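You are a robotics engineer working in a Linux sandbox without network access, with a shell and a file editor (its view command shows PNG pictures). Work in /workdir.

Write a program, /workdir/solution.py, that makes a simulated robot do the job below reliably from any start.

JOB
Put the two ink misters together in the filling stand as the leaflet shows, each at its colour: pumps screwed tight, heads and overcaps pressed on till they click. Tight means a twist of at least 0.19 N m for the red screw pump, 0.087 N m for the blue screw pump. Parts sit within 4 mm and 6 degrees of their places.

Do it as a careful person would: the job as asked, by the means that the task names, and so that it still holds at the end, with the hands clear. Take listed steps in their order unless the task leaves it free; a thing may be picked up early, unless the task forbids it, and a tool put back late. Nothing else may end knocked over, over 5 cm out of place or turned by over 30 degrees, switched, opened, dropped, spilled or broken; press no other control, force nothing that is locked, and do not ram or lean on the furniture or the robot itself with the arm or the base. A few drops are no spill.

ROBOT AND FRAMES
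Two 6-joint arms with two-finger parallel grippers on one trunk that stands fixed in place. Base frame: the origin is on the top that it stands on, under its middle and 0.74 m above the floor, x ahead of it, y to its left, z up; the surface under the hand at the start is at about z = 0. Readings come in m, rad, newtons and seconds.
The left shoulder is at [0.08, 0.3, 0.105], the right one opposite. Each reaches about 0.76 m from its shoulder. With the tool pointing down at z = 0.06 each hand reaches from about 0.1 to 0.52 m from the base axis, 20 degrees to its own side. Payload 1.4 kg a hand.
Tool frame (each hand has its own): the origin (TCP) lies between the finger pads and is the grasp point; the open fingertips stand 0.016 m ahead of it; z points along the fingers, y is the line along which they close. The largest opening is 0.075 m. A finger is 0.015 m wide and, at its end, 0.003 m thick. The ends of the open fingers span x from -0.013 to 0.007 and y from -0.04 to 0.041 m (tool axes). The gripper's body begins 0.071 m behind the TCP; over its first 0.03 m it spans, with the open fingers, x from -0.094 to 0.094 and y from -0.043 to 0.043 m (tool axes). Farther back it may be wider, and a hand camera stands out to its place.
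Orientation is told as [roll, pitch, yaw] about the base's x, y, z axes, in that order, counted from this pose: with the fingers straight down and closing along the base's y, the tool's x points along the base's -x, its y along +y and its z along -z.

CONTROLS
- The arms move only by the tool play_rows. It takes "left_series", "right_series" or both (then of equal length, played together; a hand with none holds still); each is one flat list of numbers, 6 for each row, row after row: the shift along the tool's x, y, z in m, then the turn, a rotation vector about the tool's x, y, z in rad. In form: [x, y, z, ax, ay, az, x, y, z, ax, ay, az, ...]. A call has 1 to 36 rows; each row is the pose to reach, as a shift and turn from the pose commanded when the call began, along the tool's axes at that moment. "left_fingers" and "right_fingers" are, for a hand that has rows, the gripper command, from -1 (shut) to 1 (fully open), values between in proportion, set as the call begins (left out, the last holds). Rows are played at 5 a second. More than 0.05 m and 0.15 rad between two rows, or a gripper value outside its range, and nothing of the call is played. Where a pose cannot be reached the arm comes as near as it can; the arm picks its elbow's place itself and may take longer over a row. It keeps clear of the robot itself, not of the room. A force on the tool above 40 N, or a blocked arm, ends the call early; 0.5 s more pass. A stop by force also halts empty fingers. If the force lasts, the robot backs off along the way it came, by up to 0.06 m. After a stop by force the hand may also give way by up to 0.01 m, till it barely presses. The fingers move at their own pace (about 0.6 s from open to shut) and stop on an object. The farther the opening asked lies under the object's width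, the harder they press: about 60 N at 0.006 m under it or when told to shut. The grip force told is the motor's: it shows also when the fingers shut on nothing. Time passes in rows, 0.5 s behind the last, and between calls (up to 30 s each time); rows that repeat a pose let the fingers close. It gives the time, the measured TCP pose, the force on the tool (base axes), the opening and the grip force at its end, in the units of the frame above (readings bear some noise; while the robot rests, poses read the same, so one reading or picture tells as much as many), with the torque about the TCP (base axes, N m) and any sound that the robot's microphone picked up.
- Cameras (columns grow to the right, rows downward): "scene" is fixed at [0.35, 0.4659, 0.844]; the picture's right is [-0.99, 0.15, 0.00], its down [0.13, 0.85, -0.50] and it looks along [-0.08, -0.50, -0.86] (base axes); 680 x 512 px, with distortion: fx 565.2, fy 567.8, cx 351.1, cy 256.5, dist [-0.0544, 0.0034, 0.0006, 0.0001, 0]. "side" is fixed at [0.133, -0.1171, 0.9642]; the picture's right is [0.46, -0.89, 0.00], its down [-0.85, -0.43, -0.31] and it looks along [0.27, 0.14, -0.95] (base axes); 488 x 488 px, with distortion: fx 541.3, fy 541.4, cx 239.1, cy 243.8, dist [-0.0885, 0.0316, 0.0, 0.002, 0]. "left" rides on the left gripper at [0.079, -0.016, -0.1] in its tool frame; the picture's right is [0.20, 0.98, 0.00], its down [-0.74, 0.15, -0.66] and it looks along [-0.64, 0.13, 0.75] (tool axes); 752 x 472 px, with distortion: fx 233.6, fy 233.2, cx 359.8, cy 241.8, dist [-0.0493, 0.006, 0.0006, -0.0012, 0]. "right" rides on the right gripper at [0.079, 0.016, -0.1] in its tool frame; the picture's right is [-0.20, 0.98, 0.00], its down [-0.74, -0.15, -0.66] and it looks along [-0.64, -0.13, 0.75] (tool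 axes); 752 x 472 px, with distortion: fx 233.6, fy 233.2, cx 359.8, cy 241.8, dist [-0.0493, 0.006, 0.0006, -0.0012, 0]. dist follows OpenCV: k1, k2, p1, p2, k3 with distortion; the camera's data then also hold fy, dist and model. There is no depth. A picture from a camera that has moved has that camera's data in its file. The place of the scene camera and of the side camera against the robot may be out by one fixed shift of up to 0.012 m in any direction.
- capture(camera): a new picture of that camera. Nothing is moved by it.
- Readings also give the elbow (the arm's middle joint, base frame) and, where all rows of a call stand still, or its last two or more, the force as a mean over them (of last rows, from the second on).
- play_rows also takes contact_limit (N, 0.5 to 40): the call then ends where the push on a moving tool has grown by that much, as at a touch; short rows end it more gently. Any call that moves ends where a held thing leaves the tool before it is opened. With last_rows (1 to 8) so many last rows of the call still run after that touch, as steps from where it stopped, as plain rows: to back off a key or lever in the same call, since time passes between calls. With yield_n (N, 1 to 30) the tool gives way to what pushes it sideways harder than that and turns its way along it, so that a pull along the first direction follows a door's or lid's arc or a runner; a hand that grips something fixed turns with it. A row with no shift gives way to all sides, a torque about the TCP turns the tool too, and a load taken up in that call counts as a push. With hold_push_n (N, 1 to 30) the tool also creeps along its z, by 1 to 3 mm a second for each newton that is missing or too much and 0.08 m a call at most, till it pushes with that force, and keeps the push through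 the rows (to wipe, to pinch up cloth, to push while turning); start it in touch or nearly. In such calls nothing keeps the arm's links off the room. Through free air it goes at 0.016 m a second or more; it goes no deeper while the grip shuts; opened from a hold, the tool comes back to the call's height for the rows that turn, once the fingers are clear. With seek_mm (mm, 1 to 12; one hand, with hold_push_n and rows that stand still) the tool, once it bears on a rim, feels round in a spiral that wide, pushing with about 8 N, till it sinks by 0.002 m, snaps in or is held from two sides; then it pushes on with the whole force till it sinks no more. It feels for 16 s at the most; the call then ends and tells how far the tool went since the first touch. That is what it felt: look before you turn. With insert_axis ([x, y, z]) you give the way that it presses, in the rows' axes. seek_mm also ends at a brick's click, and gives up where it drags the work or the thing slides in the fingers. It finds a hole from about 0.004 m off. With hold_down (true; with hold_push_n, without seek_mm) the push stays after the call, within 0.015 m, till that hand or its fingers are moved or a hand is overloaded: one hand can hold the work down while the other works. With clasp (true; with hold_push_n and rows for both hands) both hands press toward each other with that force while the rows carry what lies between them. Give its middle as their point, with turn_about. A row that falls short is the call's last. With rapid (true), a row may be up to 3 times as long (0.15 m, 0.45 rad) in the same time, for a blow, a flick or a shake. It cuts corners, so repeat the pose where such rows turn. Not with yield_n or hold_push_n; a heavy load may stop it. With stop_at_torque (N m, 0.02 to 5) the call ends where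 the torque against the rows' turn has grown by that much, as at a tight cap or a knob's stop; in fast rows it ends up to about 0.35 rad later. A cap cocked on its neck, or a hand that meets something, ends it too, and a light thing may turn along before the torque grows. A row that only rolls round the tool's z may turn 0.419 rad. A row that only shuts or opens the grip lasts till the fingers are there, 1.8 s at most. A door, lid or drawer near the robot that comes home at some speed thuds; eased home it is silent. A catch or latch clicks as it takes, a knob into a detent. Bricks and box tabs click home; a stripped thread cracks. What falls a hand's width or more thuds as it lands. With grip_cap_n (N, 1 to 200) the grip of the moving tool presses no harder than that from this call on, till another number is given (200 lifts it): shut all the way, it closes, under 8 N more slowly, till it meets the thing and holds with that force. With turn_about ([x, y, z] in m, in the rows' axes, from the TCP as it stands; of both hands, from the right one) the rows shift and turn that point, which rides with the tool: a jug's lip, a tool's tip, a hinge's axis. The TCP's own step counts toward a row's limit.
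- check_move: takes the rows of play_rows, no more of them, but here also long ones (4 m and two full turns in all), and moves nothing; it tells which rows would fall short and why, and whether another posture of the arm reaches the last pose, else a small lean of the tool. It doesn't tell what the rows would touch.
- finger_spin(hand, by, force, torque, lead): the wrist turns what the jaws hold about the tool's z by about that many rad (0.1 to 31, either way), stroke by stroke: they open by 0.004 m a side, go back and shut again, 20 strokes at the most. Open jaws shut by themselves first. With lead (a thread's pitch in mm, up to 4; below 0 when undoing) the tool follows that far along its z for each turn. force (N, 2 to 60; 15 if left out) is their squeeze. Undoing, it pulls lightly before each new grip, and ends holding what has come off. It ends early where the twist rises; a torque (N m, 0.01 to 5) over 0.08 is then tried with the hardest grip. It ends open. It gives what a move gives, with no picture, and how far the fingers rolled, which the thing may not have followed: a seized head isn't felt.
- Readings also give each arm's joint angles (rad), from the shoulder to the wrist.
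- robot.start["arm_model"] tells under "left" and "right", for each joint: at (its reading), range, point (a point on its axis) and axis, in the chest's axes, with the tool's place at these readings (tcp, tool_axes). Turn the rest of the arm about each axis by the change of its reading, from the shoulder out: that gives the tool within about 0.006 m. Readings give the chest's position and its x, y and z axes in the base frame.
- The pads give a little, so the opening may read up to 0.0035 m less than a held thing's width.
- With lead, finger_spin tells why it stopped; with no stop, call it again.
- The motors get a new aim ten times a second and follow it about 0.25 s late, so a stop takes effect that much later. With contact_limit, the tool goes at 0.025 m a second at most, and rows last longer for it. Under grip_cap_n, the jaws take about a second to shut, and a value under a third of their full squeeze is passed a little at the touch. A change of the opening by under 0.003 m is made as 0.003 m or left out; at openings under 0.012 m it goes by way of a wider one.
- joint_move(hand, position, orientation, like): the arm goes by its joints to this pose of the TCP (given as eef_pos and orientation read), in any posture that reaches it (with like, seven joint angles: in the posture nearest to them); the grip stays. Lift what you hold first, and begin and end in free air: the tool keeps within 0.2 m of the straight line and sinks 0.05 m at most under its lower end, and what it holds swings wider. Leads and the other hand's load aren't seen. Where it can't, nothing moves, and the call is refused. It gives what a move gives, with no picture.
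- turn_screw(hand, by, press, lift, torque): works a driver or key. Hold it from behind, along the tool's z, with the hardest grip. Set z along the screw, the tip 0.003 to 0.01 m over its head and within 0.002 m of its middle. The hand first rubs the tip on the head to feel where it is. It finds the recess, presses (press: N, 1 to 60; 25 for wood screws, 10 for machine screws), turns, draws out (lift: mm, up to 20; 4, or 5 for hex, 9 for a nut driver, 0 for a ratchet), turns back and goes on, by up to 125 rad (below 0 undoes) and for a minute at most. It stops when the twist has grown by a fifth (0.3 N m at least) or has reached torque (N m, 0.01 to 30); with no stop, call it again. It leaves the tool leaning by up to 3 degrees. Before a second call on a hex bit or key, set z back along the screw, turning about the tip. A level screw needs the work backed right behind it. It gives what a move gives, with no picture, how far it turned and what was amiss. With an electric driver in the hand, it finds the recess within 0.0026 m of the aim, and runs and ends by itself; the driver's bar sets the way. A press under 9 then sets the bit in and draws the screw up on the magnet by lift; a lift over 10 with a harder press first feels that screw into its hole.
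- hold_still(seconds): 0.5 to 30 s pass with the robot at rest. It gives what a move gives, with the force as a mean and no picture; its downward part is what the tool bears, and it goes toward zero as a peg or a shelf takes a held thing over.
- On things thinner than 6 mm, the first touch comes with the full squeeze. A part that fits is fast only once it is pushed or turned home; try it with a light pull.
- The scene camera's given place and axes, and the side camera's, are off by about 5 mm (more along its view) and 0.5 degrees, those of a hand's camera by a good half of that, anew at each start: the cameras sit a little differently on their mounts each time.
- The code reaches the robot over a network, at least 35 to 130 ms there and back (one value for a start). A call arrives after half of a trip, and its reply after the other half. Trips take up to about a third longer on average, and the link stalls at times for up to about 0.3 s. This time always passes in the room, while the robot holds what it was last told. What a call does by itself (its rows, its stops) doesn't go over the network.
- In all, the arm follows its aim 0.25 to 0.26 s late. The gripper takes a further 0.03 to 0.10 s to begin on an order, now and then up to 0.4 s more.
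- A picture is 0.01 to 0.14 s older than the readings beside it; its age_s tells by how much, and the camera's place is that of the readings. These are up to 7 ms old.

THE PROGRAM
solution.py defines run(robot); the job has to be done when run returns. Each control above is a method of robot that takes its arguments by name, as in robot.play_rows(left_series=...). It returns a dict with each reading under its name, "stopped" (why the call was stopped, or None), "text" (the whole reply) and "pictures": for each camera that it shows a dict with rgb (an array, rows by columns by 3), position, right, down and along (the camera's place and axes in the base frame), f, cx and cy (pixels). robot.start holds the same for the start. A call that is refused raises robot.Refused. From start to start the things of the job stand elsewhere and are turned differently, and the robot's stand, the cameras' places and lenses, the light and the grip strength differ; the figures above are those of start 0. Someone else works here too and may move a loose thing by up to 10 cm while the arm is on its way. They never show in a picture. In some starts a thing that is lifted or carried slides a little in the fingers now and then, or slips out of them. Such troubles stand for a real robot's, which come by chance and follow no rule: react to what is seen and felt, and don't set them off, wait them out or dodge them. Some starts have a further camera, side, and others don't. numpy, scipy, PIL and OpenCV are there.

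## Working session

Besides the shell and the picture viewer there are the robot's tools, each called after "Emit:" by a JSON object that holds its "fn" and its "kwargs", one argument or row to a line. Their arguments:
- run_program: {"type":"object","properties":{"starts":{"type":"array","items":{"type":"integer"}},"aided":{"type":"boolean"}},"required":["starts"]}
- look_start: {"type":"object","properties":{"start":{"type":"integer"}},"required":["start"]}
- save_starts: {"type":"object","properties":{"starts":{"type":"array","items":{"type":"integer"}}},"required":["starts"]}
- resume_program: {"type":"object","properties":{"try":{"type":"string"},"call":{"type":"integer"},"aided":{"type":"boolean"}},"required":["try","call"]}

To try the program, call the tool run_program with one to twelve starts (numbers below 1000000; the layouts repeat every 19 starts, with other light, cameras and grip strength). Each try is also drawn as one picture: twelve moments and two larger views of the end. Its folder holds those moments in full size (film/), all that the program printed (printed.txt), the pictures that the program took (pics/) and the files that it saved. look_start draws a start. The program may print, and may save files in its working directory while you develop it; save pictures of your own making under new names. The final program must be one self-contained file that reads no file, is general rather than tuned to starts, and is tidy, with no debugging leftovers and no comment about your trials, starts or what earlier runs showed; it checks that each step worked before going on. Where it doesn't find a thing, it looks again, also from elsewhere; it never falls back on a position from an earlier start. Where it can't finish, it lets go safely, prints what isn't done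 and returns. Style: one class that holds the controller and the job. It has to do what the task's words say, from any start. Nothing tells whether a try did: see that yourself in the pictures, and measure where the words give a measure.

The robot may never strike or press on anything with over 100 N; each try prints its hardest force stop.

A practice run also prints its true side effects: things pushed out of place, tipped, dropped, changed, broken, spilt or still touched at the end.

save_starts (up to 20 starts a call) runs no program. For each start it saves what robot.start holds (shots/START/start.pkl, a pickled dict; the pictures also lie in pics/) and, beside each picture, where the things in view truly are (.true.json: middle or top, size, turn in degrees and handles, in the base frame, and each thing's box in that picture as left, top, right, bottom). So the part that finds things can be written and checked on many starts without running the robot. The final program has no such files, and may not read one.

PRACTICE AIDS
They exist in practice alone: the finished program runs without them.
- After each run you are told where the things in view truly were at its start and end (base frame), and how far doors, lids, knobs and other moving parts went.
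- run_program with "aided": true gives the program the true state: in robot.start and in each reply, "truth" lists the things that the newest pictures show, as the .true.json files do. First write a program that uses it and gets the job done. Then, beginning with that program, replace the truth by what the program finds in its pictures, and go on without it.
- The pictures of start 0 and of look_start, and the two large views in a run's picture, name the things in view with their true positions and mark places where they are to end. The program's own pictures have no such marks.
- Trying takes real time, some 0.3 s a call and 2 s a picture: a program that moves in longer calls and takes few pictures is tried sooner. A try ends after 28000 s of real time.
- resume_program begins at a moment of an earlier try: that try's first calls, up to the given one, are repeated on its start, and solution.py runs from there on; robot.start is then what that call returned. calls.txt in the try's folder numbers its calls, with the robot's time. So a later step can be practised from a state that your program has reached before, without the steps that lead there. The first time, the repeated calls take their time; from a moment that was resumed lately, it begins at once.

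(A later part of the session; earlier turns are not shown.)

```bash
        for shift, reaches in ((0.001, (5, 3, 2)), (0.006, (14, 8, 5, 3, 2))):
            fit = fit_thing(thing, [view], self.around(thing, view), resting_doubt(thing, shift), reaches)
            if fit.support > 0.6:
                thing.t, thing.r, thing.missed = fit.t, fit.r, None
                return
        thing.missed = thing.missed or view.number
        raise RuntimeError(f"the {name_of(thing)} isn't seen where it was")

    def look_at(self, point, way=None):
        """A view of a point from a direction, or else from one that the latest views haven't had."""
        r = hand_pose(np.arange(24) * np.pi / 12, np.array([[0.0], [0.3], [0.6]])) + np.zeros((4, 1, 1, 1, 1))
        p = point - r[..., 0] * 0.025 - r[..., 2] * np.array([0.05, 0.09, 0.13, 0.16])[:, None, None, None]
        p, r = p[p[..., 2] > 0.125], r[p[..., 2] > 0.125]
        sights = p + r @ [0.079, 0, -0.1] - point
        far, sights = np.linalg.norm(sights, axis=1), unit(sights)
        if way is None:
            earlier = unit([view.t - point for view in self.views[-4:]])
            merit = np.minimum(np.arccos(np.clip(sights @ earlier.T, -1, 1)).min(1), 0.7)
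        else:
            merit = 2 * sights @ way
        merit += (cast(self.resting(), point + 0.003 * UP, sights).depths > far) - 2 * far
        options = []
        for hand in [self.held.hand] if self.held else HANDS:
            q, worth = rate(self.arms[hand], p, r, self.now[hand + "_opening"], 0, self.obstacles(hand), self.load(hand))
            scores = np.where(worth > 0.7, worth + merit - 0.15 * self.arms[hand].parked, -9)
            options.append((scores.max(), hand, q[scores.argmax()]))
        score, hand, q = max(options, key=lambda option: option[0])
        if score < -8:
            raise RuntimeError("no camera can be brought to look")
        self.travel(hand, q)
        return self.look(hand)

    def sweep(self):
        """Views of the whole board."""
        for hand in [self.held.hand] if self.held else HANDS:
            for q in self.arms[hand].survey:
                self.travel(hand, q)
                self.look(hand)

    def link_arms(self):
        """Each arm counts the grid's cells from its own readings; the stand as both see it makes the counts agree."""
        board = make_thing("board", None, find_board(self.views))
        stands = [search(make_thing("stand"), [view for view in self.views if view.hand == hand], self.room + [board])
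                  for hand in HANDS]
        if not all(stand and stand.support > 0.6 for stand in stands):
            raise RuntimeError("the stand isn't found")
        arm, shift = self.arms["right"], np.round((stands[0].t - stands[1].t) / GRID) * GRID
        arm.errors[:3] += shift
        for record in arm.shots + [view for view in self.views if view.hand == "right"]:
            record.t = record.t + shift
        for view in self.views:
            mount(view, self.arms[view.hand])
        self.room += [make_thing("board", None, find_board(self.views))]
        self.room += [make_thing("base", None, (arm.points[0] + arm.errors[:3]) * [1, 1, 0]) for arm in self.arms.values()]

    def candidate(self, thing):
        """The best place for a missed thing in the views since then: loose, or on its mister."""
        views = [view for view in self.views if view.number >= thing.missed]
        known = [other for other in self.resting(thing) if other.missed is None]
        fits = [] if thing.seated else [search(thing, views, known)]
        if thing.kind != "stand" and (thing.seated or thing is self.current):
            home = self.home(thing)
            for rise in [0] if thing.seated else [-0.005, 0, 0.005, 0.012, 0.022]:
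                doubt = resting_doubt(home) if thing.seated else np.diag([0.003] * 3 + [0.1, 0.1, 0.01]) ** 2
                fits.append(fit_thing(moved(home, home.t + rise * UP, home.r), views[-6:], known, doubt, (9, 6, 4, 3, 2)))
        return max((fit for fit in fits if fit), key=lambda fit: fit.support, default=None)

    def find(self, thing):
        """Finds a missed thing again: in the latest views, then from other sides, then all over the board."""
        for attempt in range(9):
            fit = self.candidate(thing)
            if fit and fit.support > 0.64 and fit.sightings > 1:
                break
            if fit and fit.support > 0.5:
                self.look_at(middle_of(fit))
            elif attempt % 4 == 3 or thing.t is None:
                self.sweep()
            else:
                self.look_at(middle_of(thing))
        else:
            raise RuntimeError(f"the {name_of(thing)} isn't found")
        rack = self.things.get(("rack", None))
        if rack and thing.kind == "pump" and max(abs(thing.t[2] - RACK_Z), abs(fit.t[2] - RACK_Z)) < 0.002:
            rack.t = rack.t + (fit.t - thing.t) * [1, 1, 0] * (np.linalg.norm(fit.t - thing.t) > 0.01)
        thing.facing = thing.kind not in ("head", "cap") or thing.facing and np.linalg.norm(fit.t - thing.t) < 0.004
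        thing.t, thing.r, thing.since, thing.missed = fit.t, fit.r, thing.missed, None
        for other in self.things.values():
            if other.seated and thing.kind == "stand":
                other.t = self.home(other).t

    def refresh(self):
        for thing in list(self.things.values()):
            if thing.missed is not None and not (self.held and self.held.thing is thing):
                self.find(thing)

    def tell_ends(self, part):
        """Makes the open end of a cap or head its foot, looking at its ends if the views so far don't tell."""
        length = PARTS[part.kind].length
        for attempt in range(4):
            evidence = hollowness(part, [view for view in self.views if view.number >= part.since], self.resting(part))
            if abs(evidence) > 1.5 or attempt == 3:
                break
            axis = part.r[:, 2] * (np.sign(part.r[2, 2]) if abs(part.r[2, 2]) > 0.7 else (-1) ** attempt)
            self.follow(part, self.look_at(middle_of(part) + axis * (length / 2 + 0.002), unit(axis + 0.5 * UP)))
        if evidence < 0:
            part.t, part.r = part.t + part.r[:, 2] * length, part.r @ DOWN
        part.facing = True

    # ------------------------------------------------------------ picking and putting

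    def rests(self, part):
        """Ways to put the part down on open spots of the board."""
        board = self.room[1]
        spots = board.t + [(x, y, 0.03) for x in np.arange(-0.11, 0.11, 0.02) for y in np.arange(-0.34, 0.35, 0.02)]
        openness = clearance(self.resting(part)[len(self.room):], spots, 0.07)
        for side in (1, -1):
            spot = spots[(openness - 0.15 * np.linalg.norm(spots[:, :2] - [0.3, 0.16 * side], axis=1)).argmax()]
            for tilt, height, turns in RESTS[part.kind][part.kind == "pump":]:
                for r in about(2, np.arange(12 if tilt else 1) * np.pi / 6) @ about(1, tilt):
                    yield moved(part, np.r_[spot[:2], MAT_Z + height], r)

    def detours(self, part):
        """For each rest: the part there, each arm's worth of its grips there, and the worth of going on from there."""
        styles = grip_styles(part.kind)
        homes = self.grips(self.home(part), part, styles)
        for rest in self.rests(part):
            there = self.grips(rest, part, styles)
            yield rest, there, max((np.minimum(there[hand].worth, homes[hand].worth) - styles.awkward).max() for hand in HANDS)

    def grips(self, posed, part, styles, hands=HANDS):
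        return {hand: rate_grips(self.arms[hand], posed, styles, self.obstacles(hand, part)) for hand in hands}

    def choose_grip(self, part):
        """The hand, tool pose and opening for a grip that also suits the part's place, or else a rest on the way."""
        styles = grip_styles(part.kind)
        picks, homes = self.grips(part, part, styles), self.grips(self.home(part), part, styles)
        options = [(np.minimum(picks[hand].worth, homes[hand].worth), 0, hand) for hand in HANDS]
        if max(worth.max() for worth, _, _ in options) < 0.5:
            options += [(np.minimum(picks[hand].worth, there[hand].worth).clip(0, max(onward, 0.05)), 0.2, hand)
                        for _, there, onward in self.detours(part) for hand in HANDS]
        scores = np.array([np.where(worth > 0, worth - styles.awkward - cost, -9) for worth, cost, _ in options])
        option, k = np.unravel_index(scores.argmax(), scores.shape)
        if scores[option, k] < -8:
            raise RuntimeError(f"there is no room to grip the {name_of(part)}")
        hand = options[option][2]
        return hand, picks[hand].p[k], picks[hand].r[k], picks[hand].opening[k], styles.width[k]

    def in_arm_frame(self, view, p, r=np.eye(3)):
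        """A pose seen in the view just taken, as the arm's joints would place it."""
        (p0, r0), (p1, r1) = view.tool, self.pose(view.hand)
        return p1 + r1 @ r0.T @ (p - p0), r1 @ r0.T @ r

    def posture(self, hand, p, r):
        q, room = solve_joints(self.arms[hand], p, r)
        if room < 0:
            raise RuntimeError(f"the {hand} arm doesn't reach")
        return q

    def pick(self, part):
        size = PARTS[part.kind]
        hand, p, r, opening, width = self.choose_grip(part)
        arm, planned = self.arms[hand], moved(part, part.t, part.r)
        self.grip(hand, opening)
        self.travel(hand, self.posture(hand, p + size.lift * UP, r))
        top = max((piece.points @ part.r[2]).max() for piece in part.pieces) + part.t[2]
        for step in range(6):
            view = self.look(hand)
            self.follow(part, view)
            if np.linalg.norm(part.t - planned.t) > 0.004 or any(thing.missed for thing in self.resting()):
                raise RuntimeError("things have moved")
            change = part.r @ planned.r.T
            goal = self.in_arm_frame(view, part.t + change @ (p - planned.t), change @ r)
            arm.low = p[2] + size.lift
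            if step == 0:
                self.place(hand, self.posture(hand, goal[0] + min(top + 0.024 - p[2], size.lift) * UP, goal[1]))
            elif (np.abs((goal[0] - self.pose(hand)[0]) @ r) < np.array([0.0015, 0.0012, 0.001]) * (1 + step / 4)).all():
                break
            else:
                self.glide(hand, *goal)
        else:
            raise RuntimeError(f"the fingers don't come to the {name_of(part)}")
        t, r = (part.t - view.tool[0]) @ view.tool[1], view.tool[1].T @ part.r
        self.grip(hand, 0, size.force)
        self.held = Record(hand=hand, thing=part, width=width, opening=opening, t=t, r=r)
        centre_in_fingers(self.held)
        self.check_grip()
        self.withdraw(hand)
        self.check_hold(self.look(hand))

    def check_grip(self):
        if not -0.0045 < self.now[self.held.hand + "_opening"] - self.held.width < 0.0025:
            raise RuntimeError(f"the {name_of(self.held.thing)} isn't in the grip")

    def check_hold(self, view):
        """Measures how the part sits in the fingers: it may have slid down or turned between the pads."""
        self.check_grip()
        held, (p, r) = self.held, view.tool
        part, axes = carried(held, p, r), np.kron(np.eye(2), r)
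        fits = []
        for slide, loose in ((0, 1), (0.005, 3), (0.012, 3), (0.02, 3)):
            doubt = axes @ np.diag(np.array([0.0004, 0.0002, 0.0004, 0.004, 0.025, 0.004]) * [loose, 1, loose, 1, loose, 1]) ** 2 @ axes.T
            doubt[2, 2] += 0.003 ** 2
            fits.append(fit_thing(moved(part, part.t - slide * UP, part.r), [view], self.around(held.thing, view),
                                  pivoted(doubt, p + r[:, 2] * PARTS[part.kind].depth - part.t), (9, 6, 4, 3, 2)))
            if fits[-1].support > 0.72:
                break
        fit = max(fits, key=lambda fit: fit.support)
        if fit.support > 0.45:
            held.t, held.r = (fit.t - p) @ r, r.T @ fit.r

    def release(self):
        """Opens the fingers and notes where the part was let go of."""
        held, self.held = self.held, None
        part = carried(held, *self.pose(held.hand))
        held.thing.t, held.thing.r = part.t, part.r
        self.grip(held.hand, held.opening)
        self.withdraw(held.hand)

    def stance_for(self, posed):
        """The best tool pose that brings the held part to a pose."""
        held = self.held
        style = Record(p=-(held.t @ held.r)[None], r=held.r.T[None], width=np.array([held.width]))
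        found = self.grips(posed, held.thing, style, [held.hand])[held.hand]
        return Record(worth=found.worth[0], p=found.p[0], r=found.r[0], opening=found.opening[0])

    def carry(self, stance):
        hand, lift = self.held.hand, PARTS[self.held.thing.kind].lift
        self.travel(hand, self.posture(hand, stance.p + lift * UP, stance.r))
        self.arms[hand].low, self.held.opening = stance.p[2] + lift, stance.opening

    def set_aside(self):
        """Puts the held part down on the board, so that it can be gripped in a better way."""
        hand, part = self.held.hand, self.held.thing
        options = [(self.stance_for(rest), rest, onward) for rest, _, onward in self.detours(part)]
        stance, rest, _ = max(options, key=lambda option: min(option[0].worth, max(option[2], 0.05)) + 0.1 * option[0].worth)
        if not stance.worth:
            raise RuntimeError(f"there is no room to put the {name_of(part)} down")
        self.carry(stance)
        self.check_hold(self.look(hand))
        self.place(hand, self.posture(hand, stance.p + 0.02 * UP, stance.r))
        view = self.look(hand)
        self.check_hold(view)
        posed = carried(self.held, *view.tool)
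        self.shift(hand, MAT_Z - min((piece.points @ posed.r[2]).min() + posed.t[2] for piece in part.pieces), free=False)
        self.release()
        part.t, part.r = np.r_[part.t[:2], rest.t[2]], righting(part.r @ rest.r[2]) @ part.r
        self.follow(part, self.look(hand))

    def aim(self, hand, part, z, gap, height=0.0, offset=(0, 0, 0)):
        """Brings the fingertips, or a height on the held part, to gap above a point of the part's place, such that a
        swing of the shoulder lands on it. Returns that point of the tool and how far above it is."""
        arm = self.arms[hand]
        for attempt in range(6):
            view = self.look(hand)
            if self.held:
                self.check_hold(view)
            self.follow(self.base_of(part), view)
            p, r = self.pose(hand)
            target = self.in_arm_frame(view, self.on_axis(part, z))[0] + offset
            point = self.held.t + self.held.r[:, 2] * height if self.held else FINGERTIP
            upright = righting(r @ self.held.r[:, 2]) @ r if self.held else r
            goal = self.posture(hand, target - upright @ point, upright)
            way = jacobian(target, *true_chain(arm, goal)[2:])[:3, 1]
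            rise = (p + r @ point - target)[2]
            miss = np.linalg.norm(p + r @ point - target - way * rise / way[2])
            if attempt and miss < 0.0003 + 0.0002 * attempt and abs(rise - gap) < 0.003:
                return point, rise
            self.place(hand, goal + np.eye(6)[1] * gap / way[2], 0.0007)
        raise RuntimeError(f"the {name_of(part)} doesn't come over its place")

    def enter(self, height, rim, depth):
        """Leads a height on the held part past the rim that it has to clear, trying a little aside if it sits up."""
        hand, part = self.held.hand, self.held.thing
        r = self.pose(hand)[1]
        across = unit(r[:, 1] * [1, 1, 0])
        for offset in 0.0013 * np.array([0 * UP, np.cross(UP, across), np.cross(across, UP), across, -across]):
            point, rise = self.aim(hand, part, rim, 0.006, height, offset)
            self.swing(hand, point, rise + depth)
            view = self.look(hand, free=False)
            self.check_hold(view)
            posed = carried(self.held, *view.tool)
            if self.clicked or posed.t[2] + posed.r[2, 2] * height < rim - 0.0017:
                return
            self.swing(hand, point, -0.008)
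        raise RuntimeError(f"the {name_of(part)} doesn't go in")

    def put(self):
        """Carries the held part to its place and lets go of it there."""
        hand, part = self.held.hand, self.held.thing
        stance = self.stance_for(self.home(part))
        if not stance.worth:
            return self.set_aside()
        self.carry(stance)
        for height, rim, depth in ENTRIES[part.kind]:
            self.enter(height, rim, depth)
        if part.kind == "bottle":
            self.shift(hand, PARTS["bottle"].seat - 0.001 - carried(self.held, *self.pose(hand)).t[2], free=False)
        if part.kind == "head" and stance.r[2, 2] < -0.8:
            self.press(hand, (8, 14, 20))
        self.release()
        self.inspect(hand, part)

    # ------------------------------------------------------------ fastening

    def inspect(self, hand, part):
        """Measures a part that has been put on its place."""
        view, base = self.look(hand), self.base_of(part)
        self.follow(base, view)
        posed = moved(part, self.on_axis(part, part.t[2]), np.eye(3))
        doubt = np.diag([0.0003, 0.0003, 0.004, 0.01, 0.01, 0.01]) ** 2
        if part.kind == "bottle":
            posed, doubt = self.home(part), resting_doubt(posed, 0.002)
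        fit = fit_thing(posed, [view], self.around(part, view), doubt, (9, 6, 4, 3, 2))
        if fit.support < 0.6:
            part.missed = view.number
            raise RuntimeError(f"the {name_of(part)} isn't seen on its place")
        part.t, part.r, part.missed = fit.t, fit.r, None

    def press(self, hand, forces):
        """Pushes down harder and harder till something clicks."""
        q = self.joints(hand)
        for force in forces:
            if not self.clicked:
                self.push(hand, q, force)
        self.push(hand, q, 0)

    def stances(self, part, z, leans, opening, *but):
        """For each hand: postures with the fingertips on the part's axis, by lean and heading, and their worth."""
        r = hand_pose(np.arange(48) * -np.pi / 24, np.array(leans)[:, None])
        p = self.on_axis(part, z) - r @ FINGERTIP
        return {hand: rate(arm, p, r, opening, 0.03, self.obstacles(hand, *but)) for hand, arm in self.arms.items()}

    def press_home(self, part):
        """Presses a head or cap down with the shut fingertips."""
        top, leans = part.t[2] + PARTS[part.kind].length, np.array([0.1, 0.2, 0.35, 0.5])
        stances = self.stances(part, top, leans, 0, part, self.base_of(part))
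        scores = {hand: (worth > 0) * (worth - 0.4 * leans[:, None] + 1) for hand, (_, worth) in stances.items()}
        hand = max(HANDS, key=lambda hand: scores[hand].max() - 0.05 * self.arms[hand].parked)
        if not scores[hand].any():
            raise RuntimeError(f"there is no room to press the {name_of(part)}")
        p, r = true_chain(self.arms[hand], stances[hand][0].reshape(-1, 6)[scores[hand].argmax()])[:2]
        self.grip(hand, 0, 20)
        self.travel(hand, self.posture(hand, p + 0.03 * UP, r))
        self.arms[hand].low = p[2] + 0.03
        point, rise = self.aim(hand, part, top, 0.006)
        self.swing(hand, point, rise + 0.004)
        self.press(hand, (10, 16, 22, 28, 33))
        self.withdraw(hand)
        self.grip(hand, 0.05)
        self.inspect(hand, part)

    def plan_strokes(self, pump):
        """The hand and the tool axes of the longest clockwise stroke round the pump."""
        options = []
        for hand, (q, worth) in self.stances(pump, GRIP_Z, (0.26, 0.2, 0.35, 0.45), 0.046).items():
            for lean, first in np.argwhere(worth > 0.4):
                k = (first + np.arange(21)) % 48
                smooth = np.r_[True, np.abs(np.diff(q[lean, k], axis=0)).max(1) < 0.35]
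                k = k[np.cumprod((worth[lean, k] > 0.4) & smooth) > 0]
                options.append((len(k) - 1.5 * lean + 3 * worth[lean, k].mean(), hand, q[lean, k]))
        _, hand, postures = max(options, key=lambda option: option[0], default=(0, None, []))
        if len(postures) < 5:
            raise RuntimeError(f"there is no room to turn the {name_of(pump)}")
        return hand, true_chain(self.arms[hand], postures)[1]

    def stroke(self, hand, pump, axes, force, wanted):
        """Grips the pump's step, bears down, so that the bottle can't turn along, and turns. Returns the twist that
        it met twice in a row."""
        arm = self.arms[hand]

        def postures():
            z = pump.t[2] + GRIP_Z - PARTS["pump"].seat
            tips = self.in_arm_frame(self.views[-1], self.on_axis(pump, z))[0]
            return solve_joints(arm, tips - axes @ FINGERTIP, axes)[0]

        way = postures()
        self.place(hand, way[0])
        self.grip(hand, 0, 30 if force < 12 else 200)
        if not 0.015 < self.now[hand + "_opening"] < 0.029:
            raise RuntimeError(f"the {name_of(pump)} isn't in the grip")
        self.push(hand, way[0], force)
        twists, step = [0.0], 4 if force < 12 else 2
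        for k in range(1, len(way), step):
            commands = self.bearing(hand, way[k:k + step], force)
            self.play(hand, np.vstack([spaced(arm, [arm.command, *commands], 0.012), commands[-1]]))
            twists.append(self.now[hand + "_moment"][2])
            if min(twists[-2:]) >= wanted:
                break
        self.push(hand, self.joints(hand), 0)
        self.grip(hand, 0.046)
        self.play(hand, spaced(arm, [arm.command, *(way[:k + step][::-1] + arm.droop)], 0.03))
        return np.minimum(twists[1:], twists[:-1]).max()

    def screw(self, pump):
        """Runs the pump down its thread and tightens it. The wrist's own friction shows in the twist that is read."""
        hand, axes = self.plan_strokes(pump)
        p = self.on_axis(pump, pump.t[2] + GRIP_Z - PARTS["pump"].seat + 0.03) - axes[0] @ FINGERTIP
        self.grip(hand, 0.046)
        self.travel(hand, self.posture(hand, p, axes[0]))
        self.arms[hand].low = p[2]
        wanted, force, twist = TIGHT[pump.colour] + WRIST_FRICTION, 8, 0.0
        for _ in range(int(24 / len(axes) * 12)):
            self.inspect(hand, pump)
            down = pump.t[2] < PARTS["pump"].seat + 0.0012
            if twist >= wanted and down:
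                return self.withdraw(hand)
            if down or twist > 0.11:
                force = min(max(force + 4, 90 * wanted), 33)
            twist = self.stroke(hand, pump, axes, force, wanted)
        raise RuntimeError(f"the {name_of(pump)} doesn't get tight")

    def fasten(self, part):
        """Makes a part that is on its place fast, and from then on counts it as one with its bottle."""
        if part.kind == "pump":
            self.screw(part)
        elif part.kind != "bottle" and not self.clicked:
            self.press_home(part)
            if not self.clicked:
                raise RuntimeError(f"the {name_of(part)} doesn't click")
        if not self.at_home(part):
            raise RuntimeError(f"the {name_of(part)} sits badly")
        part.seated = True
        if part.kind != "bottle":
            rise = (PARTS[part.kind].seat - PARTS["bottle"].seat) * UP
            self.base_of(part).pieces = self.base_of(part).pieces + [
                convex((piece.points + rise) * 1000, piece.tint, piece.edged) for piece in part.pieces]
            del self.things[part.kind, part.colour]

    # ------------------------------------------------------------ the job

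    def survey(self):
        for hand, arm in self.arms.items():
            p, r = self.read_pose(hand)
            way = solve_joints(arm, p + [[0, 0, 0.025], [-0.08, 0, 0.04]], r, model=chain)[0]
            self.play(hand, spaced(arm, [arm.command, *way], 0.03))
        self.sweep()
        self.link_arms()
        for key in [("stand", None)] + list(product(PARTS, HOLES)):
            thing = self.things[key] = make_thing(*key)
            thing.missed = 1
            self.find(thing)
            if key == ("pump", "blue"):
                a, b = (self.things["pump", colour].t for colour in HOLES)
                self.things["rack", None] = make_thing("rack", None, np.r_[(a + b)[:2] / 2, MAT_Z],
                                                       about(2, np.arctan2(*(b - a)[1::-1])))

    def advance(self, part):
        """Does the next step with a part."""
        self.refresh()
        if self.held:
            self.put()
        elif self.at_home(part):
            self.fasten(part)
        elif not part.facing:
            self.tell_ends(part)
        else:
            self.clicked = False
            self.pick(part)

    def recover(self):
        """After a step went wrong: keeps a part that is still well held, else lets go, and draws the hands back."""
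        if self.held:
            part, lost = self.held.thing, not -0.0045 < self.now[self.held.hand + "_opening"] - self.held.width < 0.0025
            if lost or self.clicked:
                self.release()
                part.missed, part.facing = self.pictures + 1, part.kind not in ("head", "cap")
        for hand, arm in self.arms.items():
            if arm.low and not self.held:
                self.push(hand, self.joints(hand), 0)
                self.grip(hand, max(self.now[hand + "_opening"], 0.046 * (self.now[hand + "_grip_force"] > 2)))
            self.withdraw(hand)

    def install(self, kind):
        """Puts both parts of a kind in, the other one first if one of them gives trouble."""
        pending, troubles = [self.things[kind, colour] for colour in HOLES], []
        for _ in range(40):
            self.current = pending[0]
            try:
                if troubles and troubles[-1]:
                    troubles.append(None)
                    self.recover()
                self.advance(self.current)
            except RuntimeError as trouble:
                troubles.append(trouble)
                if len(troubles) > 24:
                    break
                if "no room" in str(trouble) and not self.held:
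                    pending.reverse()
            if self.current.seated:
                pending.remove(self.current)
                self.clicked = False
            if not pending:
                return
        raise RuntimeError(next(filter(None, reversed(troubles)), f"the {name_of(pending[0])} doesn't get to its place"))

    def work(self):
        self.current = None
        self.survey()
        for kind in PARTS:
            self.install(kind)
        for hand in HANDS:
            self.park(hand)


def run(robot):
    Misters(robot).work()
EOF
python3 - <<'EOF'
s=open('src/10_head.py').read()
s=s.replace('''TUBE = 0.063
THREAD = 0.006
''','''# What has to clear a rim on the way in: the height on the part, the rim's height, and how deep it is led past it.
ENTRIES = {"bottle": [(0, STAND_Z, 0.007)], "pump": [(-0.063, NECK_Z, 0.008), (0, NECK_Z, 0.007)],
           "head": [(0, STEM_Z, 0.008)], "cap": [(0, HEAD_Z, 0.007), (0, STEP_Z, 0.008)]}
THREAD = 0.006
GRIP_Z = 0.1055
WRIST_FRICTION = 0.11
''')
open('src/10_head.py','w').write(s)
s=open('src/20_view.py').read()
a=s.index('def make_view'); b=s.index('def to_pixels')
s=s[:a]+'''def make_view(picture):
    lens = np.array([[picture["f"], 0, picture["cx"]], [0, picture.get("fy", picture["f"]), picture["cy"]], [0, 0, 1.0]])
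    rgb = np.ascontiguousarray(picture["rgb"])
    return Record(rgb=rgb, smooth=blur(rgb, 0.7), t=np.array(picture["position"], float),
                  r=nearest_rotation(np.array([picture["right"], picture["down"], picture["along"]]).T),
                  lens=lens, dist=np.array(picture.get("dist", np.zeros(5)), float))


'''+s[b:]
open('src/20_view.py','w').write(s)
s=open('src/30_shapes.py').read()
s=s.replace('''def tint_of(''','''def mount(view, arm):
    """Notes in a view the pose of the tool that carries its camera, and the gripper that hides a part of it."""
    r = view.r @ (turn(arm.errors[33:]) @ view.shot.mount_r).T
    view.tool = view.t - r @ (view.shot.mount_t + arm.errors[30:33]), r
    view.gripper = gripper_things(*view.tool, view.opening)


def centre_in_fingers(held):
    """The shutting pads bring a part to the middle, with its axis along them or square to them."""
    axis, size = held.r[:, 2], PARTS[held.thing.kind]
    by_ends = abs(axis[1]) > 0.7
    wanted = unit(axis * ([0, 1, 0] if by_ends else [1, 0, 1]))
    pivot = (size.length / 2 if by_ends else size.height) * UP
    middle = (held.t + held.r @ pivot) * [1, 0, 1]
    held.r = turn(np.cross(axis, wanted)) @ held.r
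    held.t = middle - held.r @ pivot


def name_of(thing):
    return f"{thing.colour} {thing.kind}" if thing.colour else thing.kind


def middle_of(thing):
    return thing.t + thing.r @ np.mean([piece.centre for piece in thing.pieces if piece.edged], 0)


def tint_of(''')
open('src/30_shapes.py','w').write(s)
s=open('src/40_seeing.py').read()
s=s.replace("np.diag([view.slack ** -2] * 2 + [10.0])","np.diag([view.slack ** -2 if views[1:] else 10.0] * 2 + [10.0])")
open('src/40_seeing.py','w').write(s)
s=open('src/45_planning.py').read()
s=s.replace("def margins(arm, q, opening, things, load=np.zeros((0, 3))):","def margins(arm, q, opening, things, load):")
s=s.replace("def rate(arm, p, r, opening, lift, things):","def rate(arm, p, r, opening, lift, things, load=np.zeros((0, 3))):").replace("opening[k], things))","opening[k], things, load))")
open('src/45_planning.py','w').write(s)
EOF
sh build.sh; cat > t4.py <<'EOF'
from pv import *
import sys
class R: pass
def mock(k):
    r=R(); r.start=cam.load(k); b=Misters(r); T=cam.truth(k); b.current=None
    b.room+=[make_thing('board',None,np.array(T['mister project board']['centre'])*[1,1,0])]+[make_thing('base',None,a.points[0]*[1,1,0]) for a in b.arms.values()]
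    b.things=true_things(T)
    for th in b.things.values():
        th.t[2]={'stand':MAT_Z,'rack':MAT_Z,'pump':RACK_Z}.get(th.kind,MAT_Z if th.r[2,2]>.9 else th.t[2])
    return b
def lean(r): return np.degrees(np.arctan2(-r[2,0]*-1,-r[2,2]))
def plan(b,k):
    out=[]; Q={h:a.survey[-1] for h,a in b.arms.items()}
    def fly(h,p,r,op):
        a=b.arms[h]; g=b.posture(h,p,r); st=route(a,Q[h],g,op,b.obstacles(h),b.load(h)); Q[h]=g
        if st is None: return 'NOWAY'
        return '%d'%(true_chain(a,st)[0][:,2].max()*100)+'d'*(len(st)>4)
    for kind in PARTS:
        for c in HOLES:
            part=b.things[kind,c]; t0=time.time(); txt=c[0]+kind[:3]
            for i in range(3):
                try: h,p,r,op,w=b.choose_grip(part)
                except RuntimeError as e: txt+=' '+str(e); break
                for o in HANDS:
                    if o!=h: Q[o]=b.arms[o].survey[-1]
                L=PARTS[kind].lift*UP; txt+=' %s%+d/%d'%(h[0],-lean(r),(op-w)*500)+'^'+fly(h,p+L,r,op)
                b.held=Record(hand=h,thing=part,width=w,opening=op,t=(part.t-p)@r,r=r.T@part.r)
                st=b.stance_for(b.home(part))
                if st.worth: txt+=' >%+d %.2f^'%(-lean(st.r),st.worth)+fly(h,st.p+L,st.r,w); hm=b.home(part); part.t,part.r=hm.t,hm.r; b.held=None; break
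                opts=[(b.stance_for(rest),rest,on) for rest,_,on in b.detours(part)]
                st,rest,on=max(opts,key=lambda o:min(o[0].worth,max(o[2],.05))+.1*o[0].worth)
                txt+=' RELAY(%.2f,%.2f)^'%(st.worth,on)+fly(h,st.p+L,st.r,w); part.t,part.r=rest.t,rest.r; b.held=None
            if kind=='pump': h,ax=b.plan_strokes(part); txt+=' screw %s%d l%d'%(h[0],len(ax),-lean(ax[0]))
            b.screw=lambda p:None; b.clicked=True
            part.t[2]=PARTS[kind].seat
            try: b.fasten(part)
            except RuntimeError as e: txt+=' '+str(e)
            out.append(txt+' (%.0fs)'%(time.time()-t0))
    print(k,' | '.join(out),flush=True)
if __name__=='__main__':
    for k in map(int,sys.argv[1:]): plan(mock(k),k)
EOF
export OMP_NUM_THREADS=1 OPENBLAS_NUM_THREADS=1; (python3 t4.py 0 1 2 > /tmp/a.txt 2>&1 & python3 t4.py 11 13 > /tmp/b.txt 2>&1; wait); cat /tmp/a.txt /tmp/b.txt
```

```text
0 rbot r+20/8^16 >+20 1.18^14 (5s) | bbot l+20/8^16 >+20 1.19^14 (4s) | rpum r+20/7^18 >+20 0.72^22 screw l21 l14 (4s) | bpum r+29/7^19 >+29 1.12^19 screw l19 l14 (4s) | rhea l+10/8^16 >+10 1.08^16 (4s) | bhea l+20/3^16 >+20 1.06^16 (4s) | rcap l-9/7^17 >+80 1.12^16 (3s) | bcap l+40/8^16 RELAY(0.85,0.59)^14 l-9/7^13 >+80 1.13^20 (62s)
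1 rbot r+20/8^16 >+20 1.18^17 (3s) | bbot l+29/8^16 >+29 1.20^14 (4s) | rpum r+20/7^18 >+20 0.98^23 screw r17 l14 (4s) | bpum r+29/4^19 >+29 1.12^19 screw l21 l14 (3s) | rhea r+20/3^19 >+20 1.06^16 (4s) | bhea l+10/8^16 >+10 1.02^16 (3s) | rcap l+9/7^16 >-80 0.87^22 (3s) | bcap l+29/7^24d >-59 1.08^17 (3s)
2 rbot l+20/8^16 >+20 1.19^14 (3s) | bbot l+20/8^14 >+20 1.19^14 (4s) | rpum r+29/7^18 >+29 1.13^23 screw l21 l14 (3s) | bpum r+29/7^19 >+29 1.13^23 screw l21 l14 (4s) | rhea l+10/8^16 >+10 0.74^16 (4s) | bhea l+10/8^16 >+10 1.08^16 (4s) | rcap l-9/7^16 >+80 1.11^17 (3s) | bcap l+20/7^16 >+20 1.12^17 (3s)
11 rbot r+20/8^16 >+20 1.19^14 (4s) | bbot l+20/8^16 >+20 1.17^14 (4s) | rpum r+20/7^18 >+20 1.10^23 screw r21 l14 (4s) | bpum r+20/7^19 >+20 1.10^19 screw r21 l14 (3s) | rhea r+10/8^19 >+10 0.78^16 (4s) | bhea there is no room to grip the blue head the blue head sits badly (33s) | rcap l-9/7^16 >+80 1.14^20 (3s) | bcap r+39/4^16 >-50 1.11^17 (3s)
13 rbot l+20/8^16 >+20 1.19^14 (4s) | bbot l+20/8^14 >+20 1.17^17 (4s) | rpum r+29/4^18 >+29 1.13^23 screw l20 l14 (4s) | bpum r+20/7^19 >+20 1.09^19 screw r20 l14 (3s) | rhea r+20/3^19 >+20 1.04^16 (4s) | bhea l+20/3^16 >+20 1.04^16 (4s) | rcap l-9/7^16 >+80 1.14^19 (3s) | bcap r+0/4^16 RELAY(0.91,0.60)^13 r-9/7^13 >+80 1.14^20 (63s)
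```

```bash
cd /workdir && ls && cat build.sh && wc -l src/*.py && cat src/10_head.py
```

```text
__pycache__
an1.py
an2.py
an3.py
an4.py
an5.py
build.sh
cam.py
dev.py
devbase.py
grid.py
kin.py
mister.py
pics
pv.py
runs
shots
show.py
solution.py
src
start0
t1.py
t2.py
t3.py
t4.py
view
cd /workdir; cat src/*.py > mister.py
  183 src/10_head.py
  185 src/20_view.py
  134 src/30_shapes.py
  204 src/40_seeing.py
  130 src/45_planning.py
  733 src/50_control.py
 1569 total
"""Puts the two ink misters together in the filling stand."""
from itertools import product
from types import SimpleNamespace as Record

import cv2
import numpy as np
from scipy.spatial import ConvexHull

HANDS = ("left", "right")
JOINTS = [0, 1, 3, 4, 5, 6]
UP = np.array([0.0, 0.0, 1.0])
DOWN = np.diag([-1.0, 1.0, -1.0])
MAT_Z = 0.008
GRID = 0.02

# The parts in the leaflet's order: their size, where and how hard they are gripped (height on the part, depth in the
# fingers), how far they are lifted, and the height of their foot when they are home.
PARTS = {
    "bottle": Record(width=0.034, length=0.086, height=0.058, depth=0.004, force=20, lift=0.055, seat=0.012),
    "pump": Record(width=0.027, length=0.030, height=0.0115, depth=0.009, force=18, lift=0.085, seat=0.089),
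    "head": Record(width=0.014, length=0.013, height=0.0075, depth=0.0125, force=30, lift=0.03, seat=0.114),
    "cap": Record(width=0.0255, length=0.031, height=0.017, depth=0.008, force=12, lift=0.045, seat=0.104),
}
HOLES = {"red": np.array([-0.045, 0.008, 0.004]), "blue": np.array([0.045, 0.008, 0.004])}
STAND_Z, RACK_Z, NECK_Z, STEP_Z, STEM_Z, HEAD_Z = 0.038, 0.082, 0.098, 0.111, 0.119, 0.127
# What has to clear a rim on the way in: the height on the part, the rim's height, and how deep it is led past it.
ENTRIES = {"bottle": [(0, STAND_Z, 0.007)], "pump": [(-0.063, NECK_Z, 0.008), (0, NECK_Z, 0.007)],
           "head": [(0, STEM_Z, 0.008)], "cap": [(0, HEAD_Z, 0.007), (0, STEP_Z, 0.008)]}
THREAD = 0.006
GRIP_Z = 0.1055
WRIST_FRICTION = 0.11
TIGHT = {"red": 0.19, "blue": 0.087}

# The joints: stiffness (N m / rad), friction as the lag that it causes, and a shaking that frees them of it (rad).
STIFFNESS = np.array([80.0, 80.0, 80.0, 10.0, 10.0, 10.0])
FRICTION = np.array([0.006, 0.014, 0.017, 0.015, 0.015, 0.013])
SHAKE = (np.linspace(1, 0.15, 26) * (-1) ** np.arange(26))[:, None] * [0.022, 0.05, -0.054, 0.05, 0.048, 0.044]
LINK_MASSES = (1.24, 0.85, 0.46, 0.35, 0.6)
WRIST = np.array([-0.044, 0.0, -0.165])

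# Errors of an arm: base shift and turn, joint zeros, sag, backlash, gear ratio, camera shift and turn.
ERROR_MEAN = np.r_[0, 0, -0.002, 0, -0.012, 0, np.zeros(6), 0, 0.001, 0.0006, 0.0055, 0.004, 0,
                   -0.003, -0.0008, -0.0005, -0.0004, -0.0018, -0.0012, np.zeros(12)]
ERROR_SPREAD = np.r_[0.02, 0.02, 0.005, 0.005, 0.008, 0.3, 0.006, 0.006, 0.006, 0.03, 0.03, 0.03,
                     1e-5, 0.0005, 0.0005, 0.002, 0.002, 1e-5, [0.0006] * 6, [0.004] * 6,
                     [0.003] * 3, [0.005] * 3]
SURVEY = ((0.28, 0.32, 0.165, -0.3, 0.05, 0), (0.25, 0.3, 0.17, 0.6, 0.1, 0), (0.22, 0.27, 0.17, -0.7, 0.1, -0.3),
          (0.22, 0.17, 0.165, -0.3, 0.05, -0.5), (0.3, 0.16, 0.175, -1.2, 0.25, -0.9), (0.38, 0.22, 0.165, -1.5, 0.2, 0.3),
          (0.36, 0.3, 0.17, -0.8, 0.3, -0.6), (0.26, 0.36, 0.165, -0.6, 0.05, 0))
POSE_NOISE = np.diag([0.0005, 0.0005, 0.0003, 0.0012, 0.001, 0.0015]) ** 2


# ---------------------------------------------------------------- geometry

def unit(v):
    v = np.asarray(v, float)
    return v / np.maximum(np.linalg.norm(v, axis=-1, keepdims=True), 1e-12)


def turn(w):
    """Rotation matrices of rotation vectors."""
    w = np.asarray(w, float)
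    angle = np.linalg.norm(w, axis=-1)[..., None, None]
    k = np.cross(np.eye(3), unit(w)[..., None, :])
    return np.eye(3) + np.sin(angle) * k + (1 - np.cos(angle)) * (k @ k)


def turn_of(r):
    """Rotation vectors of rotation matrices."""
    v = np.stack([r[..., 2, 1] - r[..., 1, 2], r[..., 0, 2] - r[..., 2, 0], r[..., 1, 0] - r[..., 0, 1]], -1) / 2
    angle = np.arctan2(np.linalg.norm(v, axis=-1), (np.trace(r, axis1=-2, axis2=-1) - 1) / 2)
    return unit(v) * angle[..., None]


def inverse(r):
    return np.swapaxes(r, -1, -2)


def apply(r, v):
    return (r @ np.asarray(v, float)[..., None])[..., 0]


def about(axis, angle):
    return turn(np.asarray(angle, float)[..., None] * np.eye(3)[axis])


def nearest_rotation(m):
    u, _, vt = np.linalg.svd(m)
    return u @ vt


def righting(axis):
    """The least turn that sets an axis upright."""
    return turn(unit(np.cross(axis, UP)) * np.arccos(np.clip(axis[2], -1, 1)))


def wrap(x, period):
    return (x + period / 2) % period - period / 2


# ---------------------------------------------------------------- arms

def make_arm(start, hand):
    model = start["arm_model"][hand]
    chest, axes = np.array(start["chest position"]), nearest_rotation(np.array(start["chest axes"]).T)
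    return Record(at=np.array(model["at"])[JOINTS], limits=np.array(model["range"])[JOINTS],
                  points=np.array(model["point"])[JOINTS] @ axes.T + chest,
                  axes=unit(np.array(model["axis"])[JOINTS] @ axes.T),
                  tcp=axes @ model["tcp"] + chest, tool=axes @ nearest_rotation(np.array(model["tool_axes"]).T),
                  errors=ERROR_MEAN.copy(), spread=np.diag(ERROR_SPREAD ** 2), shots=[])


def chain(arm, q):
    """The tool's place and axes, and a point and the direction of every joint's axis."""
    steps = turn(arm.axes * (q - arm.at)[..., None])
    r, t = np.eye(3), np.zeros(np.shape(q)[:-1] + (3,))
    points, axes = [], []
    for i in range(6):
        points.append(apply(r, arm.points[i]) + t)
        r = r @ steps[..., i, :, :]
        axes.append(apply(r, arm.axes[i]))
        t = points[-1] - apply(r, arm.points[i])
    return apply(r, arm.tcp) + t, r @ arm.tool, np.stack(points, -2), np.stack(axes, -2)


def jacobian(p, points, axes):
    return inverse(np.concatenate([np.cross(axes, p[..., None, :] - points), axes], -1))


def gravity_torques(arm, q):
    p, r, points, axes = chain(arm, q)
    centres = [(points[..., i, :] + points[..., i + 1, :]) / 2 for i in range(1, 5)]
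    centres.append(points[..., 5, :] + 0.04 * r[..., 2])
    torques = np.zeros(np.shape(q))
    for k, (centre, mass) in enumerate(zip(centres, LINK_MASSES)):
        moments = np.cross(centre[..., None, :] - points, -9.81 * mass * UP)
        torques[..., :k + 2] += (moments * axes).sum(-1)[..., :k + 2]
    return torques


def true_chain(arm, q, play=0.0):
    """Like chain, with the arm's calibrated errors; play tells which side of its backlash a joint is on."""
    e = arm.errors
    p, r, points, axes = chain(arm, q + e[6:12] + e[12:18] * gravity_torques(arm, q) + e[18:24] * play
                               + e[24:30] * (q - arm.at))
    tilt = turn(e[3:6])
    return p @ tilt.T + e[:3], tilt @ r, points @ tilt.T + e[:3], axes @ tilt.T


def solve_joints(arm, p, r, q=None, model=true_chain, rounds=12):
    """Joint angles for tool poses, and how far (rad) they stay inside their limits; below 0 is out of reach."""
    p = np.asarray(p, float)
    shape = np.broadcast_shapes(p.shape[:-1], r.shape[:-2])
    if q is None:
        q = np.broadcast_to(arm.at, shape + (6,)).copy()
        wrist = p + apply(r, WRIST) - arm.points[0]
        rest = arm.points[4] - arm.points[0]
        swing = np.arctan2(wrist[..., 1], wrist[..., 0]) - np.arctan2(rest[1], rest[0])
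        spin = inverse(about(2, swing) @ arm.tool) @ r
        q[..., 0] += swing * arm.axes[0, 2]
        q[..., 5] += (np.arctan2(spin[..., 1, 0] - spin[..., 0, 1], spin[..., 0, 0] + spin[..., 1, 1])
                      * (arm.axes[5] @ arm.tool[:, 2]))
    weights = np.array([1, 1, 1, 0.2, 0.2, 0.2])
    for _ in range(rounds):
        p1, r1, points, axes = model(arm, q)
        miss = np.concatenate([p - p1, turn_of(r @ inverse(r1))], -1) * weights
        if np.abs(miss).max() < 1e-5:
            break
        j = jacobian(p1, points, axes) * weights[:, None]
        step = apply(inverse(j), np.linalg.solve(j @ inverse(j) + 2e-6 * np.eye(6), miss[..., None])[..., 0])
        q = q + step * np.minimum(1, 0.5 / (np.abs(step).max(-1, keepdims=True) + 1e-12))
    room = np.minimum(q - arm.limits[:, 0], arm.limits[:, 1] - q).min(-1)
    return q, np.where(np.linalg.norm(miss, axis=-1) < 3e-4, room, -1.0)


def hand_pose(heading, lean=0.0, lean_heading=None):
    """Tool axes with the camera looking toward heading and the fingers leaning from straight down."""
    heading = np.asarray(heading, float)
    way = heading if lean_heading is None else np.asarray(lean_heading, float)
    axis = np.stack([np.sin(way), -np.cos(way), 0 * way], -1)
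    return turn(axis * np.asarray(lean, float)[..., None]) @ about(2, heading) @ DOWN
```

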